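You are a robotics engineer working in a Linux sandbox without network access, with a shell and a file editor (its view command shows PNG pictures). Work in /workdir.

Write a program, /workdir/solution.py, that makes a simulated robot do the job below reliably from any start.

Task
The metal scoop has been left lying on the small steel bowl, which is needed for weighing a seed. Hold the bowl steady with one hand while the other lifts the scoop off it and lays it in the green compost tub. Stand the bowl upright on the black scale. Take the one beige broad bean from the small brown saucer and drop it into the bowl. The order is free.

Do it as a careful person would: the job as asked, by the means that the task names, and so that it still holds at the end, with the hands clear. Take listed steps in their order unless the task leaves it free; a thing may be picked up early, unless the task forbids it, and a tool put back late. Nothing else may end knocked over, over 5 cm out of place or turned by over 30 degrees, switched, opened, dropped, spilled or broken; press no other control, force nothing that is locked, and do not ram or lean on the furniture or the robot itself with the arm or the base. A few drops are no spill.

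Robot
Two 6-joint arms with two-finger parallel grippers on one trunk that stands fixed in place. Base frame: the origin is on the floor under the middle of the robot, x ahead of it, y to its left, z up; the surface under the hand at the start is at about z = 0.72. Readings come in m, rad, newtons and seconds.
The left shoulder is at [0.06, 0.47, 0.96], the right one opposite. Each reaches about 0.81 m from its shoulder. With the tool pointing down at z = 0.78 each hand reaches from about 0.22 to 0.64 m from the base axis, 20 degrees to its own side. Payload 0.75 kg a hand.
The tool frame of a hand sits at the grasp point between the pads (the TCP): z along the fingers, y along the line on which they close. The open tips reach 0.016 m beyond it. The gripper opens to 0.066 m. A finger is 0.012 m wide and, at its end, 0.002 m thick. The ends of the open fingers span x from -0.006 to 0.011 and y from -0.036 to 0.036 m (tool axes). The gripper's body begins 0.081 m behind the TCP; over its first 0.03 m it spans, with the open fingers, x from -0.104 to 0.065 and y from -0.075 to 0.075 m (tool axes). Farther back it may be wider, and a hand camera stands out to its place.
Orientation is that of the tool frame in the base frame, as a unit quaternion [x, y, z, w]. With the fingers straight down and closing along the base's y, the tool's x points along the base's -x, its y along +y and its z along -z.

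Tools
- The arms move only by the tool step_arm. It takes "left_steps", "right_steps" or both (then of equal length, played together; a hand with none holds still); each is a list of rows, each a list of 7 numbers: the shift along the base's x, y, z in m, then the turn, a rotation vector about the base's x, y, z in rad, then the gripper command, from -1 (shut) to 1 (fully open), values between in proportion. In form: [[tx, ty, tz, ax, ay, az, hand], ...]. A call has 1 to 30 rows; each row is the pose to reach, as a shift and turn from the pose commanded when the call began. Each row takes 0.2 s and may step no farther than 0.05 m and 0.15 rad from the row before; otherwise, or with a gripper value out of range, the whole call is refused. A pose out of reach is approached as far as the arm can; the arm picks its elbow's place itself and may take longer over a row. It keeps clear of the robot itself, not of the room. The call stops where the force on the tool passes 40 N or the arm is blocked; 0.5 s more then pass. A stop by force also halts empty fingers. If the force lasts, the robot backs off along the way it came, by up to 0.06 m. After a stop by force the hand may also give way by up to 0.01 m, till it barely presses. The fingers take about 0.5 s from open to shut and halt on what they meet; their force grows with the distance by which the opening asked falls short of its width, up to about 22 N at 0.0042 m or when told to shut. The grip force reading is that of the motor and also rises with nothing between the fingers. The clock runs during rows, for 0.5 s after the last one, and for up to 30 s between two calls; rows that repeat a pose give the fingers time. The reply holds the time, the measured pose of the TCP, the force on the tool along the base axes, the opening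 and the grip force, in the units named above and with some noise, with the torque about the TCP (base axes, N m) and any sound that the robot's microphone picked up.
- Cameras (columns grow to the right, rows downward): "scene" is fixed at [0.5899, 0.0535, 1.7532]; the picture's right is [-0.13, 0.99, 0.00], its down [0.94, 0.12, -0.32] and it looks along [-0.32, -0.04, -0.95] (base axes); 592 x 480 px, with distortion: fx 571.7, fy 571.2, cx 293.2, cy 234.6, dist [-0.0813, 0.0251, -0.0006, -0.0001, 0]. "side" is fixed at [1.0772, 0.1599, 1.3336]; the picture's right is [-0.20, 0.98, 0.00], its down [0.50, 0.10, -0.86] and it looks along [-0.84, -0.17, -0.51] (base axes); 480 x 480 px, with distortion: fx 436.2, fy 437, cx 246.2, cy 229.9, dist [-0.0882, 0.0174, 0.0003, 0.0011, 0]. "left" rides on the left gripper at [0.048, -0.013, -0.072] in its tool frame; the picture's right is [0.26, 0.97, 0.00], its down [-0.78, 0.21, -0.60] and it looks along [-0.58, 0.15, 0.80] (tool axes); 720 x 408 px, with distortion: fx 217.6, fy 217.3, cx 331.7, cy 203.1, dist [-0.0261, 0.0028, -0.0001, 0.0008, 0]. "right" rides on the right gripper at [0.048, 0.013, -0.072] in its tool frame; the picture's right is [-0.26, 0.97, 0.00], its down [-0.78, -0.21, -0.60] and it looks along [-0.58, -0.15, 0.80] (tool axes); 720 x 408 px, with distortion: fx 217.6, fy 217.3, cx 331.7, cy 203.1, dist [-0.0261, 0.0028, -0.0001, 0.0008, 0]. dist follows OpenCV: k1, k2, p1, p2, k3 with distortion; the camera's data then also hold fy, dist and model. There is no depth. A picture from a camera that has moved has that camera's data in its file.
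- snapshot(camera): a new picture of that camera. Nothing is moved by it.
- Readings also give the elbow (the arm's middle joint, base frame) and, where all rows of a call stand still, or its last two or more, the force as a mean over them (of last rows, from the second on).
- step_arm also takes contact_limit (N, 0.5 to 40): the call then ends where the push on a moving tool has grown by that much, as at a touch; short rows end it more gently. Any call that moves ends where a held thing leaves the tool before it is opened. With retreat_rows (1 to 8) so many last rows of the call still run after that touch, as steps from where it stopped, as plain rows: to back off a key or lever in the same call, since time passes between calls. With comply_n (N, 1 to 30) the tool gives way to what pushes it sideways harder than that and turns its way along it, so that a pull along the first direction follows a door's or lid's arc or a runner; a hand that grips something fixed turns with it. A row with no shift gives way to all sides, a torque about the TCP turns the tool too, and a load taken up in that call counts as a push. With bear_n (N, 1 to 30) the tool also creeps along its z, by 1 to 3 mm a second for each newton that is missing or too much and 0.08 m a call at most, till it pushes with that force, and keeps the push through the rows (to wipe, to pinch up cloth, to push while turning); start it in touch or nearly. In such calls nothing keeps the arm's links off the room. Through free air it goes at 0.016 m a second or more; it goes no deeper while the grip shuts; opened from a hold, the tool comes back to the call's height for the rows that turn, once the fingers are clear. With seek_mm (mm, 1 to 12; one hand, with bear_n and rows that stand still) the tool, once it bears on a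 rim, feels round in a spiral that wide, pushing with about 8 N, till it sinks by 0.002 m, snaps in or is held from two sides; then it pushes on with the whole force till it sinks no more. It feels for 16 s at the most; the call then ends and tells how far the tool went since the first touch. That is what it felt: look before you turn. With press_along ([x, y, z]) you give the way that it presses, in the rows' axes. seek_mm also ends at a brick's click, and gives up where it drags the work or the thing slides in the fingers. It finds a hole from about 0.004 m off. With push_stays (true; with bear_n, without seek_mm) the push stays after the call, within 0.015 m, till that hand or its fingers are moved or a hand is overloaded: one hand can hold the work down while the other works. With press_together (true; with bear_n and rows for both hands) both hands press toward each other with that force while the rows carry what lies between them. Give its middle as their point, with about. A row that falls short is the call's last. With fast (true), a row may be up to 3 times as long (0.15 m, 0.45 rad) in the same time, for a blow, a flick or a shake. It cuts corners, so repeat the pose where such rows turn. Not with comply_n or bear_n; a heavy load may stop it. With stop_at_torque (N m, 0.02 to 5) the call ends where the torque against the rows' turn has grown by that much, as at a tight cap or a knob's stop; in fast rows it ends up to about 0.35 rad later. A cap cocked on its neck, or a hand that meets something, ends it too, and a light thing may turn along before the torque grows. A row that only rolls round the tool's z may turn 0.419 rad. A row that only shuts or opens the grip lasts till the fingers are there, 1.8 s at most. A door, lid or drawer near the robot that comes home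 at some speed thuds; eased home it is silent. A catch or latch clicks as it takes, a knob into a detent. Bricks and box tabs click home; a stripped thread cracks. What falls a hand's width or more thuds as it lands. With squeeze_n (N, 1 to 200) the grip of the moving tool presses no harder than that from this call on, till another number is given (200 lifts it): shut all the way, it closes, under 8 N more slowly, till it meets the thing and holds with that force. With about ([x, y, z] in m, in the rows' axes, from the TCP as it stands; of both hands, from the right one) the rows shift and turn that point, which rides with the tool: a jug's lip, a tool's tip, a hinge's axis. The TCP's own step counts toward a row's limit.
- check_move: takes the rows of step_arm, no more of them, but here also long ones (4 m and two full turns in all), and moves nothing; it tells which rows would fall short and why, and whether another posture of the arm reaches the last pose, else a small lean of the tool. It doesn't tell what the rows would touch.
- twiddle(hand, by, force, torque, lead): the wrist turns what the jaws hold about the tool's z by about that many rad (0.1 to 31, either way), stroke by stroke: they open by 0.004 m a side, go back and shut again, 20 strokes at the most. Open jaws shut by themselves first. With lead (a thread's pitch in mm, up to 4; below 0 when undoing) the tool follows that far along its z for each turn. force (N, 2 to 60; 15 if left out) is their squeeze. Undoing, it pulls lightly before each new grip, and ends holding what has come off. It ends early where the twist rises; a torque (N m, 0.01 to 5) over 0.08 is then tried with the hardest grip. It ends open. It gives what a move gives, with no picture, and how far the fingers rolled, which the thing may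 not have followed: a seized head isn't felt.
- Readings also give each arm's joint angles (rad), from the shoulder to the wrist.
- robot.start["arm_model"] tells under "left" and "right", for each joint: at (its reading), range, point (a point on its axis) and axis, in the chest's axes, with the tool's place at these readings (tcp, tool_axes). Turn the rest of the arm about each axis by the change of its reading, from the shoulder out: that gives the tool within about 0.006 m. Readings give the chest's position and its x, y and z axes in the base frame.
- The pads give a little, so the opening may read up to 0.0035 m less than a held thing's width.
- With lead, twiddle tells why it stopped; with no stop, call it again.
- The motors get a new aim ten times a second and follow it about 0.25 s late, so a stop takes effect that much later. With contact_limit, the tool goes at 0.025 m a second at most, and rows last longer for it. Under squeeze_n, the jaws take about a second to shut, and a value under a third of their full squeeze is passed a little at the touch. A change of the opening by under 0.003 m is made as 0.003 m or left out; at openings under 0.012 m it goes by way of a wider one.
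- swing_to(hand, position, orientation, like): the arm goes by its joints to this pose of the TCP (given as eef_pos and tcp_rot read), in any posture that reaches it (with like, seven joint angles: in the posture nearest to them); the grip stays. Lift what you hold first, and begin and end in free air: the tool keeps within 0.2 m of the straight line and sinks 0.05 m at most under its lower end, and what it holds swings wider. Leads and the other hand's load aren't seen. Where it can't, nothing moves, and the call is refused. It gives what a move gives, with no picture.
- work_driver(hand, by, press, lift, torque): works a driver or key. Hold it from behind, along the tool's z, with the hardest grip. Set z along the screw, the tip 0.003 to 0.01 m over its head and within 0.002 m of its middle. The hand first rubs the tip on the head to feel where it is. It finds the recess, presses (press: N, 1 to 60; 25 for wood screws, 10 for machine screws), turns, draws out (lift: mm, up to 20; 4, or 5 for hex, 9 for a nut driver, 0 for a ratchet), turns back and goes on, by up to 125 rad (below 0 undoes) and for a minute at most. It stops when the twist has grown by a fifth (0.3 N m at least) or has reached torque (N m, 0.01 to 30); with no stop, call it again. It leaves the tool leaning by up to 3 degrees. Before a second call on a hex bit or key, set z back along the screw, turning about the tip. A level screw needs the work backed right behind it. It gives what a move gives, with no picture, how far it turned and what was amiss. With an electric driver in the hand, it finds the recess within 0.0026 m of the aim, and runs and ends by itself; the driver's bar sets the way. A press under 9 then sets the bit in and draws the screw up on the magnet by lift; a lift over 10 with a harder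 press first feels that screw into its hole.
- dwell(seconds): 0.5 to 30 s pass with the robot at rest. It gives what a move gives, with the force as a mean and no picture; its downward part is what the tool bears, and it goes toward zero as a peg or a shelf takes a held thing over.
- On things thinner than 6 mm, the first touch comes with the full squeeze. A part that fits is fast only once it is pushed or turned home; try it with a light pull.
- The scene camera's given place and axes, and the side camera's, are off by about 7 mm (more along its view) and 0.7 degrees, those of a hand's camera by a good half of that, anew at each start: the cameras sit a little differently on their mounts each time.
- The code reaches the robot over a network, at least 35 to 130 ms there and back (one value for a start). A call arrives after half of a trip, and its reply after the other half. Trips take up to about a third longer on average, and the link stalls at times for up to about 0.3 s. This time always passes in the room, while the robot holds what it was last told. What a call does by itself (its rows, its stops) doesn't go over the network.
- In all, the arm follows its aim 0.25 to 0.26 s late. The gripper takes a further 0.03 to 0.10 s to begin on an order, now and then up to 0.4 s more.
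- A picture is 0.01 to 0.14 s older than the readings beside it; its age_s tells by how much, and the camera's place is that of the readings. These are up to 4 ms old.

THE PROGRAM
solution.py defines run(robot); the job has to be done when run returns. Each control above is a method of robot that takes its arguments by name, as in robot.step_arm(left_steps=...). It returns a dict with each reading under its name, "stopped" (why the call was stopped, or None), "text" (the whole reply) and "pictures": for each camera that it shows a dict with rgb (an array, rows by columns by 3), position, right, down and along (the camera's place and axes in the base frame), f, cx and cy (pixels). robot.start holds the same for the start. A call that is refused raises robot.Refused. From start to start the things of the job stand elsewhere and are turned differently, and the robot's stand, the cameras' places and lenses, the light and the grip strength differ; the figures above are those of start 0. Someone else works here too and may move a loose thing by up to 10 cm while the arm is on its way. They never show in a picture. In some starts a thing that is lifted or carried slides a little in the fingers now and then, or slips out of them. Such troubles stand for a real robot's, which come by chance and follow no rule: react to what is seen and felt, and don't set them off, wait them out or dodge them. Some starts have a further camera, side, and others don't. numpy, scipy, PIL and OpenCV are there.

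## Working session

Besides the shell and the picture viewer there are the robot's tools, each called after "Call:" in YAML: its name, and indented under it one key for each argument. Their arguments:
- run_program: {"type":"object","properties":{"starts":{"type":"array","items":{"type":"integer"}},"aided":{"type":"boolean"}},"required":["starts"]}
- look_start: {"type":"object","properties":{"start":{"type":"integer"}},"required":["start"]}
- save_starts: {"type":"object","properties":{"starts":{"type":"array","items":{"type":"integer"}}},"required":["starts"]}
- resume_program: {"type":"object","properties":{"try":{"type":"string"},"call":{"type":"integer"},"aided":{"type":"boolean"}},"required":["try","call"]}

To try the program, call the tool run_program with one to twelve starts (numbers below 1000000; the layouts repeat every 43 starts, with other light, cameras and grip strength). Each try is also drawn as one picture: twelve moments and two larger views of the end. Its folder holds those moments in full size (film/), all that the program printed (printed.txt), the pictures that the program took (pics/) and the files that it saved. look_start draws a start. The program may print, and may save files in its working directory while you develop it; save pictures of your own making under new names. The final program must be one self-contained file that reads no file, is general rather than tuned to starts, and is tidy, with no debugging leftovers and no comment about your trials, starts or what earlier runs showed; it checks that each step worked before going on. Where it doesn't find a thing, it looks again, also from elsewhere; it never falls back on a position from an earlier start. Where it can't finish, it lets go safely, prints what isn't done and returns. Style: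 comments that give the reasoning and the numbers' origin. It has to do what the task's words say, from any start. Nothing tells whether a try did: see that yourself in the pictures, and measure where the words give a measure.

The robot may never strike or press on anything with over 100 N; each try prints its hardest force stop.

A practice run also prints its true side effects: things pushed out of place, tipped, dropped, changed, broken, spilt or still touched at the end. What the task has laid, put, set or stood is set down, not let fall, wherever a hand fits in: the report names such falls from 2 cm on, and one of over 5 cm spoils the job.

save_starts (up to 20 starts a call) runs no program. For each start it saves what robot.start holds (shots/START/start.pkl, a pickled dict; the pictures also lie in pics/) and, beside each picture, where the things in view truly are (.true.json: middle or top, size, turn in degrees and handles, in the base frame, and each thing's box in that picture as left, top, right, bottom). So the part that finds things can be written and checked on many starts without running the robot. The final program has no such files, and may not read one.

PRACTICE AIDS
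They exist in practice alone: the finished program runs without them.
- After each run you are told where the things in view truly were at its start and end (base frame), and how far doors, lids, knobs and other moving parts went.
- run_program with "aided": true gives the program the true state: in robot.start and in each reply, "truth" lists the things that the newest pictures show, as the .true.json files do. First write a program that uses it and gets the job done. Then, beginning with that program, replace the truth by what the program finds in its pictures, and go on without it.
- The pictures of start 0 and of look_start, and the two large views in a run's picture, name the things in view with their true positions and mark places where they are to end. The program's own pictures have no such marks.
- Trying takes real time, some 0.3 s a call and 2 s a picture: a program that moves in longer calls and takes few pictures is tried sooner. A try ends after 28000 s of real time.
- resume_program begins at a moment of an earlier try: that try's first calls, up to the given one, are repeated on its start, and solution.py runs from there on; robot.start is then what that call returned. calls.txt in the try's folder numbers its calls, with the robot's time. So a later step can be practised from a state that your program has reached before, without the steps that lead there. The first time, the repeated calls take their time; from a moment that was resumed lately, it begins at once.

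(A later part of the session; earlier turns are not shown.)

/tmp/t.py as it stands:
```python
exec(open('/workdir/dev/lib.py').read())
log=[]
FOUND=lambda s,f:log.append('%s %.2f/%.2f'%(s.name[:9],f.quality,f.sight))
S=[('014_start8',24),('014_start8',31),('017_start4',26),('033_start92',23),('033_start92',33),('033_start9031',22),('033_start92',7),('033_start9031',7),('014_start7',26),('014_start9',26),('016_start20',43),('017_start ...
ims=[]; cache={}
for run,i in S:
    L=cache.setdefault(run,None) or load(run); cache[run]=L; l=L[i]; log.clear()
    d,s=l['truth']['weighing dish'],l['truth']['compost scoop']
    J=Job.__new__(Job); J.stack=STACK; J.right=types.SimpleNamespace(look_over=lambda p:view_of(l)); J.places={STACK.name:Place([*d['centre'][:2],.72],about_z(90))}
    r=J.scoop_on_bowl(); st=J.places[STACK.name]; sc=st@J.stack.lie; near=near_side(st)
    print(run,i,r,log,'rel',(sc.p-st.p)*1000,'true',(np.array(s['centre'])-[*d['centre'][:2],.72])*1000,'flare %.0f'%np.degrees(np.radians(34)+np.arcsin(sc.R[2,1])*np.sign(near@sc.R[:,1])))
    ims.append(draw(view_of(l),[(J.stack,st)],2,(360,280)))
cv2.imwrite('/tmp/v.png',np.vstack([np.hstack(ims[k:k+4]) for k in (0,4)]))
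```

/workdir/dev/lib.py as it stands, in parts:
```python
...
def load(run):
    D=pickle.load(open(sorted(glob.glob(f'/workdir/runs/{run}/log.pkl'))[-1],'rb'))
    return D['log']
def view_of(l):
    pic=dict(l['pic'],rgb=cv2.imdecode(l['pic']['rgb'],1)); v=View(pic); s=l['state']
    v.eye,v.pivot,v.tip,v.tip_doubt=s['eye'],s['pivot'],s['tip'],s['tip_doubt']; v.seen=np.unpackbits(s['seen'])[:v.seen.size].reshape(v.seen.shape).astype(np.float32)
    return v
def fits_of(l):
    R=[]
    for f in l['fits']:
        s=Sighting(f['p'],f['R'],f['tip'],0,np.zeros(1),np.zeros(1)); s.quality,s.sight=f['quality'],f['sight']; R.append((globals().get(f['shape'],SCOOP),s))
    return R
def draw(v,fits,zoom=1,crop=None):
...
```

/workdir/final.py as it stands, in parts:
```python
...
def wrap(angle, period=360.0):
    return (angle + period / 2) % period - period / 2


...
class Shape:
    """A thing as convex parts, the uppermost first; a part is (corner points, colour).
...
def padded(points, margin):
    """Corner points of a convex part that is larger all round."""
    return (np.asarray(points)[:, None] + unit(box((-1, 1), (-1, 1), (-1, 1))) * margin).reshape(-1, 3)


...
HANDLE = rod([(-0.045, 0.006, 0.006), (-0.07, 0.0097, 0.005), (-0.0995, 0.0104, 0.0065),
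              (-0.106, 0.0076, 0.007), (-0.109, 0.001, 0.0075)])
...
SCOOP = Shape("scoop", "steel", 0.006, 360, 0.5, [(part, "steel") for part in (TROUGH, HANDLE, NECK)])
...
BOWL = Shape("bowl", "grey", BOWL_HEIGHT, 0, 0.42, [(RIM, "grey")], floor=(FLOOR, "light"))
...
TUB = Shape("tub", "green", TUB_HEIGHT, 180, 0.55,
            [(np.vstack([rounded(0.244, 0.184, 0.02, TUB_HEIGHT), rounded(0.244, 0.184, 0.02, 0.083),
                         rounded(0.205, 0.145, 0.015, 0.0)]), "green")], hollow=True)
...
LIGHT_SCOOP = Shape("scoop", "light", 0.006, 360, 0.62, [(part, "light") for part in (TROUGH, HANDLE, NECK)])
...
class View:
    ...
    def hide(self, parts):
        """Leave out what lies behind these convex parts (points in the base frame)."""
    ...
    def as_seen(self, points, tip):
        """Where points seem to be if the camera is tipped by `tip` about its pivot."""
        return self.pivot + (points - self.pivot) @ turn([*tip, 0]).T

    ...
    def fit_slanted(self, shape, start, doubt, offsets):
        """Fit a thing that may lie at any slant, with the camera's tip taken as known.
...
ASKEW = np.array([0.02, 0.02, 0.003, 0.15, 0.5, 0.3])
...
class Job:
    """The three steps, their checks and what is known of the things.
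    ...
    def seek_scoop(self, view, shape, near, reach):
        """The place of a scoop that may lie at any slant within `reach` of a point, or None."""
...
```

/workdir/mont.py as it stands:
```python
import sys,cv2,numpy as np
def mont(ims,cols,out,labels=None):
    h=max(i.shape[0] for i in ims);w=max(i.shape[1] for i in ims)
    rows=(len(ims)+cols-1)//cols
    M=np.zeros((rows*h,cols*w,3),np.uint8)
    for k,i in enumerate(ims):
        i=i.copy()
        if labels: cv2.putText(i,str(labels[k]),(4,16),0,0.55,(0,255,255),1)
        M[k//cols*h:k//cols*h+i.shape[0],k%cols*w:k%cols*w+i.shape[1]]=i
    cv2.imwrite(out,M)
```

```bash
cd /workdir && cat > /tmp/s.py <<'EOF'
exec(open('/workdir/dev/lib.py').read())
L=load('034_start24')
ims=[draw(view_of(L[i]),fits_of(L[i])[:1],z,(720,408)) for i,z in ((23,2),(24,1),(25,1),(34,1))]
cv2.imwrite('/tmp/v.png',np.vstack([np.hstack(ims[:2]),np.hstack(ims[2:])]))
EOF
python /tmp/s.py; for r in 92 8 13 17; do echo "=== $r"; awk '/^FAULT/{t=1} t' runs/034_start$r/out.txt | grep -E "STACK|SCOOP |HANDLE|TROUBLE|dish|held" | sed 's/ shift.*//; s/| scale.*//; s/| bean.*thought/thought/; s/| bean.*//' | cut -c1-130 | head -26; done
```

```text
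=== 92
TROUBLE injected miss
     dish [441. -31. 744.] y-87 t2 | scoop [441. -43. 779.] y-87 t9 
     STACK [437.8 -29.4 717.7] yaw 91 tip [-0.2 -0.9] q 0.50 s 0.71 off [-3.2  1.6 -1.3] trueyaw -87.0
     STACK [437.5 -28.  719.1] yaw 91 tip [-0.9 -1.1] q 0.53 s 0.55 off [-3.5  3.   0.1] trueyaw -87.0
     STACK [437.9 -30.6 718.1] yaw 91 tip [-0.8 -1. ] q 0.52 s 0.49 off [-3.1  0.4 -0.9] trueyaw -87.0
TROUBLE injected miss
     dish [441. -31. 744.] y-87 t2 | scoop [441. -43. 779.] y-87 t9 
     LIGHT_SCOOP [270.6 168.5 756.3] yaw -82 tip [-0.1 -1.2] q 0.57 s 1.00 off [-175.4  210.5   15.3] trueyaw -89.0
     STACK [448.3 -33.  710.6] yaw 93 tip [-1.3  0.2] q 0.51 s 0.92 off [ 6.3 -2.  -9.4] trueyaw -86.0
     gap 65.9 | dish [442. -31. 743.] y-86 t0 | scoop [446. -42. 778.] y-89 t8 
     STACK [440.9 -32.3 715.8] yaw 96 tip [-1.3 -1.4] q 0.46 s 0.78 off [-1.1 -1.3 -4.2] trueyaw -86.0
     STACK [442.1 -31.8 715.3] yaw 96 tip [-1.5 -2. ] q 0.48 s 0.67 off [ 0.1 -0.8 -4.7] trueyaw -86.0
     STACK [444.3 -30.9 713.4] yaw 97 tip [-2.  -2.9] q 0.49 s 0.64 off [ 2.3  0.1 -6.6] trueyaw -86.0
     gap 18.9 | dish [442. -31. 743.] y-86 t0 | scoop [446. -42. 778.] y-89 t8 
 [33] held bowl right
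     gap 2.2 | dish [440. -30. 744.] y-86 t1 | scoop [444. -42. 779.] y-89 t9 thought [447.4 -31.9 715. ] y97 pitch 0
     STACK [446.9 -43.7 714.6] yaw 89 tip [2.  1.1] q 0.53 s 0.76 off [  6.9 -13.7  -5.4] trueyaw -86.0
     gap 12.2 | dish [428. -12. 743.] y-86 t0 | scoop [432. -26. 778.] y-89 t8 
 [36] held bowl right
     gap 2.6 | dish [426. -11. 744.] y-85 t1 | scoop [429. -26. 779.] y-90 t8 thought [434.6 -13.4 715. ] y97 pitch 0
     STACK [431.1 -18.7 716.3] yaw 90 tip [1.6 2.8] q 0.53 s 0.52 off [ 5.1 -7.7 -3.7] trueyaw -85.0
     STACK [429.7 -19.8 714. ] yaw 89 tip [1.2 2.6] q 0.53 s 0.46 off [ 3.7 -8.8 -6. ] trueyaw -85.0
     gap 25.9 | dish [426. -11. 744.] y-85 t1 | scoop [429. -26. 779.] y-89 t8 
 [40] held scoop left
     gap 4.4 | dish [426. -11. 743.] y-85 t0 | scoop [434. -27. 778.] y-92 t10 thought [440.  -32.2 765.8] y94 pitch 7
     gap 2.2 | dish [426. -11. 744.] y-85 t1 | scoop [437. -22. 809.] y-92 t20 thought [440.6 -27.6 803.1] y94 pitch 7
=== 8
TROUBLE injected slip
     dish [403. -50. 744.] y-89 t1 | scoop [403. -54. 779.] y-91 t9 
     LIGHT_SCOOP [311.3 142.6 811.5] yaw -41 tip [ 2.2 -2.6] q 0.48 s 0.91 off [-95.7 198.6  71.5] trueyaw -90.0
     STACK [418.2 -52.9 721.2] yaw 87 tip [-1.2  0.3] q 0.54 s 0.94 off [15.2 -2.9  1.2] trueyaw -89.0
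     gap 66.0 | dish [403. -50. 743.] y-89 t0 | scoop [407. -56. 778.] y-90 t9 
     STACK [407.1 -45.7 724.8] yaw 90 tip [-1.9  0.6] q 0.41 s 0.82 off [4.1 4.3 4.8] trueyaw -89.0
     STACK [400.1 -43.2 721.9] yaw 91 tip [-2.7 -1.3] q 0.43 s 0.75 off [-2.9  6.8  1.9] trueyaw -89.0
     STACK [399.5 -41.4 718.4] yaw 92 tip [-1.9 -2.7] q 0.48 s 0.68 off [-3.5  8.6 -1.6] trueyaw -89.0
     gap 18.6 | dish [403. -50. 743.] y-89 t0 | scoop [407. -56. 778.] y-90 t9 
 [30] held bowl right
     gap 2.1 | dish [401. -49. 744.] y-88 t2 | scoop [403. -57. 779.] y-89 t9 thought [401.6 -42.1 721.2] y93 pitch 0
     STACK [392.9 -52.  716.8] yaw 86 tip [ 2.6 -3.1] q 0.53 s 0.76 off [-8.1 -3.  -2.2] trueyaw -88.0
     STACK [393.4 -48.7 715.2] yaw 86 tip [ 0.9 -4.1] q 0.50 s 0.59 off [-7.6  0.3 -3.8] trueyaw -88.0
     STACK [395.  -49.4 714.6] yaw 85 tip [ 0.2 -3.6] q 0.49 s 0.51 off [-6.  -0.4 -4.4] trueyaw -88.0
     gap 26.1 | dish [401. -49. 744.] y-88 t2 | scoop [403. -58. 779.] y-89 t9 
 [35] held scoop left
     gap 3.6 | dish [402. -49. 743.] y-89 t0 | scoop [400. -58. 778.] y-90 t15 thought [402.4 -61.2 764.5] y90 pitch 8
     gap 2.4 | dish [402. -49. 744.] y-89 t2 | scoop [399. -51. 814.] y-92 t19 thought [401.2 -55.9 802.8] y90 pitch 9
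     gap 2.7 | dish [402. -49. 744.] y-89 t2 | scoop [411.  -8. 852.] y-92 t19 thought [412.9 -12.9 841. ] y90 pitch 8
     gap 2.7 | dish [402. -49. 744.] y-89 t2 | scoop [399.  84. 868.] y-92 t20 thought [401.2  80.1 856.4] y90 pitch 8
     gap 2.7 | dish [402. -49. 744.] y-89 t2 | scoop [368. 162. 893.] y-91 t20 thought [370.3 159.  881.6] y91 pitch 9
     gap 2.4 | dish [402. -49. 744.] y-89 t2 | scoop [332. 232. 893.] y-57 t26 thought [335.3 232.3 884.5] y125 pitch 18
     gap 2.4 | dish [402. -49. 744.] y-89 t2 | scoop [330. 238. 802.] y-56 t28 thought [331.9 238.7 793.6] y126 pitch 20
     gap 2.7 | dish [402. -49. 744.] y-89 t2 | scoop [332. 234. 757.] y-56 t22 thought [332.  236.  747.3] y126 pitch 20
     gap 23.7 | dish [402. -49. 744.] y-88 t2 | scoop [332. 240. 763.] y-60 t10 
     LIGHT_SCOOP [332.9 232.5 760.8] yaw 119 tip [ 2.  -2.4] q 0.83 s 1.00 off [-0.1 -7.5 37.8] trueyaw -60.0
=== 13
FAULT ('held scoop', 'drop', [0, 0.004, 0.03])
TROUBLE injected slip
     dish [437. -26. 744.] y-88 t1 | scoop [442. -30. 779.] y-90 t10 
     LIGHT_SCOOP [374.7 166.7 757.9] yaw -92 tip [ 1.6 -1.9] q 0.42 s 1.00 off [-68.3 199.7  17.9] trueyaw -89.0
     STACK [447.8 -32.  717.2] yaw 90 tip [0.7 0.8] q 0.49 s 0.91 off [10.8 -6.  -2.8] trueyaw -88.0
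     gap 65.8 | dish [437. -26. 743.] y-88 t0 | scoop [443. -33. 778.] y-89 t9 
     STACK [433.8 -29.3 720.5] yaw 94 tip [ 1.1 -0.4] q 0.43 s 0.81 off [-3.2 -3.3  0.5] trueyaw -88.0
     STACK [433.3 -27.3 718.4] yaw 95 tip [ 1.7 -1.5] q 0.45 s 0.70 off [-3.7 -1.3 -1.6] trueyaw -88.0
     STACK [434.9 -24.8 717.4] yaw 96 tip [ 1.  -1.1] q 0.49 s 0.64 off [-2.1  1.2 -2.6] trueyaw -88.0
     STACK [435.3 -25.  717. ] yaw 96 tip [ 0.9 -1.3] q 0.47 s 0.65 off [-1.7  1.  -3. ] trueyaw -88.0
     gap 19.4 | dish [437. -26. 743.] y-88 t0 | scoop [443. -33. 778.] y-89 t9 
 [32] held bowl right
     gap 2.0 | dish [433. -22. 744.] y-84 t2 | scoop [437. -31. 780.] y-87 t8 thought [435.1 -23.9 718.7] y97 pitch 0
     STACK [434.6 -27.9 715.1] yaw 89 tip [ 2.6 -0.9] q 0.49 s 0.83 off [ 1.6 -5.9 -3.9] trueyaw -83.0
     STACK [434.8 -31.7 715.5] yaw 88 tip [ 4.3 -0.1] q 0.49 s 0.69 off [ 1.8 -9.7 -3.5] trueyaw -83.0
     STACK [435.5 -38.6 710.7] yaw 87 tip [ 4.6 -0.1] q 0.47 s 0.59 off [  2.5 -16.6  -8.3] trueyaw -83.0
     gap 25.7 | dish [433. -22. 744.] y-84 t2 | scoop [437. -34. 780.] y-88 t8 
 [37] held scoop left
     gap 2.2 | dish [433. -22. 743.] y-84 t0 | scoop [443. -37. 778.] y-89 t21 thought [446.  -50.5 763.8] y93 pitch 7
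     gap 2.2 | dish [434. -22. 745.] y-83 t3 | scoop [442. -32. 815.] y-89 t21 thought [445.4 -44.9 800.4] y93 pitch 7
     gap 2.2 | dish [434. -22. 745.] y-83 t3 | scoop [453.  12. 853.] y-89 t22 thought [456.2  -0.9 839.2] y93 pitch 7
     gap 2.2 | dish [434. -22. 745.] y-83 t3 | scoop [442. 104. 869.] y-88 t22 thought [444.9  91.7 854.3] y93 pitch 7
     gap 2.2 | dish [434. -22. 745.] y-83 t3 | scoop [398. 199. 900.] y-88 t22 thought [401.3 187.6 886. ] y93 pitch 8
     gap 2.2 | dish [434. -22. 745.] y-83 t3 | scoop [356. 285. 892.] y-152 t21 thought [348.6 278.8 879.7] y28 pitch 19
     gap 2.2 | dish [434. -22. 745.] y-83 t3 | scoop [358. 289. 810.] y-151 t22 thought [351.4 283.  797.5] y29 pitch 20
     gap 2.2 | dish [434. -22. 745.] y-83 t3 | scoop [357. 290. 763.] y-151 t21 thought [349.9 284.3 750.4] y29 pitch 19
=== 17
TROUBLE injected slip
     dish [452.  51. 744.] y-89 t1 | scoop [461.  48. 781.] y-97 t26 
     LIGHT_SCOOP [256.4 451.5 748.8] yaw 81 tip [-2.4 -1.8] q 0.50 s 1.00 off [-205.6  404.5   19.8] trueyaw -97.0
     STACK [446.2  47.6 723.2] yaw 91 tip [1.8 1.3] q 0.43 s 0.76 off [-6.8 -3.4  3.2] trueyaw -89.0
     SCOOP [460.4  41.5 780.7] yaw 81 tip [1.8 1.3] q 0.50 s 0.66 off [-1.6 -5.5 51.7] trueyaw -97.0
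     SCOOP_HANDLE [460.1  42.2 780.7] yaw 81 tip [1.8 1.3] q 0.55 s 1.00 off [-1.9 -4.8 51.7] trueyaw -97.0
     gap 65.8 | dish [453.  51. 743.] y-89 t0 | scoop [462.  47. 780.] y-97 t27 
     STACK [449.9  45.7 716.8] yaw 83 tip [ 2.4 -0.2] q 0.50 s 0.73 off [-3.1 -5.3 -3.2] trueyaw -89.0
     STACK [451.1  47.  717.9] yaw 82 tip [ 1.9 -1.2] q 0.48 s 0.64 off [-1.9 -4.  -2.1] trueyaw -89.0
     STACK [452.4  47.8 719.1] yaw 80 tip [ 2.1 -0.8] q 0.49 s 0.60 off [-0.6 -3.2 -0.9] trueyaw -89.0
     gap 18.9 | dish [453.  51. 743.] y-89 t0 | scoop [462.  47. 780.] y-97 t27 
 [29] held bowl right
     gap 3.3 | dish [449.  52. 744.] y-90 t1 | scoop [459.  46. 781.] y-96 t23 thought [451.3  49.5 718. ] y80 pitch -0
     STACK [447.6  52.5 725.1] yaw 83 tip [-4.6 -0.6] q 0.41 s 0.68 off [-1.4  0.5  6.1] trueyaw -90.0
     STACK [446.7  46.2 720. ] yaw 85 tip [-4.9 -1.8] q 0.34 s 0.55 off [-2.3 -5.8  1. ] trueyaw -90.0
     STACK [448.8  50.8 723.9] yaw 85 tip [-5.5 -1.2] q 0.48 s 0.20 off [-0.2 -1.2  4.9] trueyaw -90.0
     gap 26.2 | dish [450.  51. 743.] y-90 t0 | scoop [461.  43. 779.] y-98 t27 
 [34] held scoop left
     gap 6.6 | dish [451.  49. 743.] y-91 t0 | scoop [468.  38. 779.] y-99 t9 thought [478.   33.7 765.8] y94 pitch 5
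     gap 2.4 | dish [451.  51. 744.] y-90 t2 | scoop [470.  44. 807.] y-96 t20 thought [477.7  39.5 803.2] y94 pitch 5
     gap 2.4 | dish [451.  51. 744.] y-90 t2 | scoop [481.  88. 844.] y-96 t19 thought [488.4  83.2 840.3] y94 pitch 5
     gap 2.4 | dish [451.  51. 745.] y-90 t2 | scoop [471. 178. 861.] y-96 t19 thought [478.4 173.9 856.5] y94 pitch 5
     gap 2.4 | dish [451.  51. 745.] y-90 t2 | scoop [398. 279. 881.] y-96 t18 thought [405.  275.1 874.7] y94 pitch 6
     gap 2.4 | dish [451.  51. 745.] y-90 t2 | scoop [331. 379. 885.] y-132 t32 thought [334.3 372.1 876.7] y57 pitch 17
     gap 2.4 | dish [451.  51. 745.] y-90 t2 | scoop [329. 380. 797.] y-132 t32 thought [332.9 373.5 788.2] y57 pitch 17
     gap 2.6 | dish [451.  51. 745.] y-90 t2 | scoop [328. 377. 755.] y-132 t23 thought [333.5 372.2 743.9] y58 pitch 17
```

View /tmp/v.png

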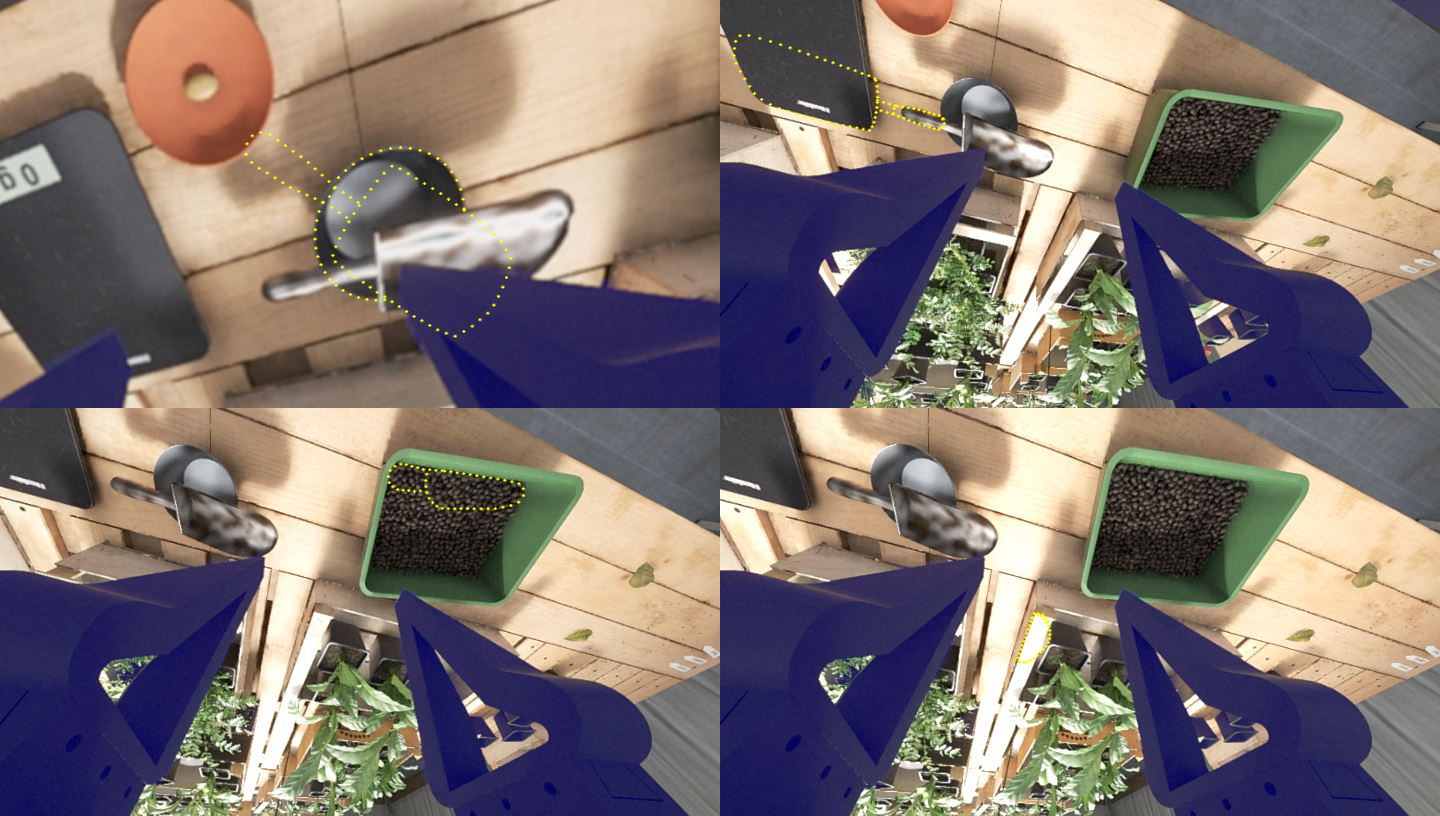

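```bash
cd /workdir && cat > dev/w8.py <<'EOF'
exec(open('/workdir/dev/lib.py').read())
from multiprocessing import Pool
FOUND=lambda *a:None
H={c:Shape('h',c,0.006,360,0,[(HANDLE,c)]) for c in ('grey','steel','light')}
def job(run):
    L=load(run); out=[]; t=False; J=Job.__new__(Job); seen=0
    for i,l in enumerate(L):
        t|=l['tag']=='trouble'
        if not(t and l['cam']=='left' and l['tag']=='look' and l['pose'][0][2]>1.0): continue
        if any(s is TUB for s,f in fits_of(l)) and seen>=0 and run>='033': continue
        seen+=1
        if seen>7: break
        s=l['truth']['compost scoop']; d=l['truth']['weighing dish']; near=np.array(l['pose'][0])+[0.015,0,0]
        for cover in (True,False):
            v=view_of(l)
            if cover: v.hide([v.as_seen(padded(np.array([*d['centre'][:2],.72])+BOWL.corners,0.015),v.tip)])
            elif np.hypot(*(near[:2]-d['centre'][:2]))>0.15: continue
            for sh in (SCOOP,LIGHT_SCOOP):
                sure,sh.sure=sh.sure,sh.sure-0.06
                f=J.seek_scoop(v,sh,near,0.18); sh.sure=sure
                if not f: continue
                hq=[v.fit_slanted(h,f,ASKEW/10,(1.5,)) for h in H.values()]
                err=np.hypot(*(f.p[:2]-s['centre'][:2])); dy=abs(wrap(f.yaw-s['yaw']-180))
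                out.append((err<0.035 and dy<30,run,i,cover,sh.colour,round(float(f.quality-sure),2),[round(float(h.quality),2) for h in hq],round(float(hq[0].sight),2),round(err*1000),round(dy),round(f.p[2]*1000),np.degrees(np.arcsin(f.R[2,0])).round()))
    return out
with Pool(2) as P: R=sum(P.map(job,['034_start24','033_start92','017_start7','014_start9','016_start20','014_start7'],1),[])
for r in sorted(R,key=lambda r:(r[0],r[4],r[5])): print(*r)
EOF
time OMP_NUM_THREADS=1 OPENBLAS_NUM_THREADS=1 python dev/w8.py
```

```text
False 034_start24 24 False light -0.06 [0.37, 0.37, 0.5] 1.0 103 176 817 -26.0
False 014_start7 23 True light -0.06 [0.47, 0.49, 0.65] 1.0 44 131 801 -62.0
False 017_start7 29 True light -0.05 [0.27, 0.31, 0.27] 1.0 59 180 764 40.0
False 017_start7 25 True light -0.04 [0.21, 0.23, 0.26] 1.0 66 177 719 14.0
False 034_start24 24 True light 0.02 [0.26, 0.23, 0.45] 1.0 141 89 877 -4.0
False 014_start7 23 True steel -0.06 [0.49, 0.48, 0.23] 1.0 165 10 738 2.0
False 014_start7 40 True steel -0.05 [0.48, 0.48, 0.25] 1.0 163 9 740 -3.0
False 033_start92 24 True steel -0.04 [0.49, 0.44, 0.27] 1.0 249 19 808 -31.0
False 033_start92 37 False steel -0.03 [0.07, 0.07, 0.26] 1.0 23 90 806 39.0
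False 014_start7 37 True steel -0.0 [0.38, 0.37, 0.26] 1.0 132 12 834 -38.0
False 034_start24 45 True steel 0.02 [0.27, 0.41, 0.45] 1.0 229 82 823 -38.0
False 034_start24 24 False steel 0.03 [0.32, 0.32, 0.61] 1.0 73 126 848 -64.0
False 034_start24 25 True steel 0.04 [0.29, 0.42, 0.48] 1.0 226 86 826 -38.0
False 014_start7 27 True steel 0.04 [0.33, 0.41, 0.48] 1.0 39 166 787 45.0
False 034_start24 34 True steel 0.06 [0.54, 0.52, 0.34] 1.0 328 13 821 -31.0
False 014_start7 37 False steel 0.08 [0.14, 0.14, 0.22] 1.0 186 77 809 47.0
True 014_start9 36 True light 0.14 [0.66, 0.66, 0.6] 1.0 10 7 772 -14.0
True 017_start7 42 True light 0.21 [0.46, 0.49, 0.81] 1.0 12 1 751 11.0
True 016_start20 44 True steel -0.05 [0.36, 0.56, 0.61] 1.0 9 4 802 -45.0
True 016_start20 36 True steel -0.04 [0.34, 0.51, 0.7] 1.0 15 2 761 -36.0
True 014_start7 44 True steel 0.03 [0.58, 0.59, 0.39] 1.0 28 19 779 3.0
True 033_start92 35 False steel 0.08 [0.64, 0.64, 0.26] 1.0 10 4 778 9.0
True 033_start92 25 False steel 0.1 [0.65, 0.65, 0.26] 1.0 8 4 788 9.0
True 017_start7 29 True steel 0.11 [0.5, 0.55, 0.36] 1.0 10 2 799 -26.0
True 017_start7 42 True steel 0.13 [0.36, 0.4, 0.64] 1.0 16 1 771 4.0
True 017_start7 25 True steel 0.15 [0.59, 0.59, 0.35] 0.8 12 0 790 -21.0
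True 014_start9 27 True steel 0.18 [0.62, 0.64, 0.49] 0.8 0 4 789 -24.0
True 014_start9 36 True steel 0.24 [0.64, 0.64, 0.53] 1.0 7 6 781 -18.0
real	2m0.479s
user	3m15.889s
sys	0m1.008s
```

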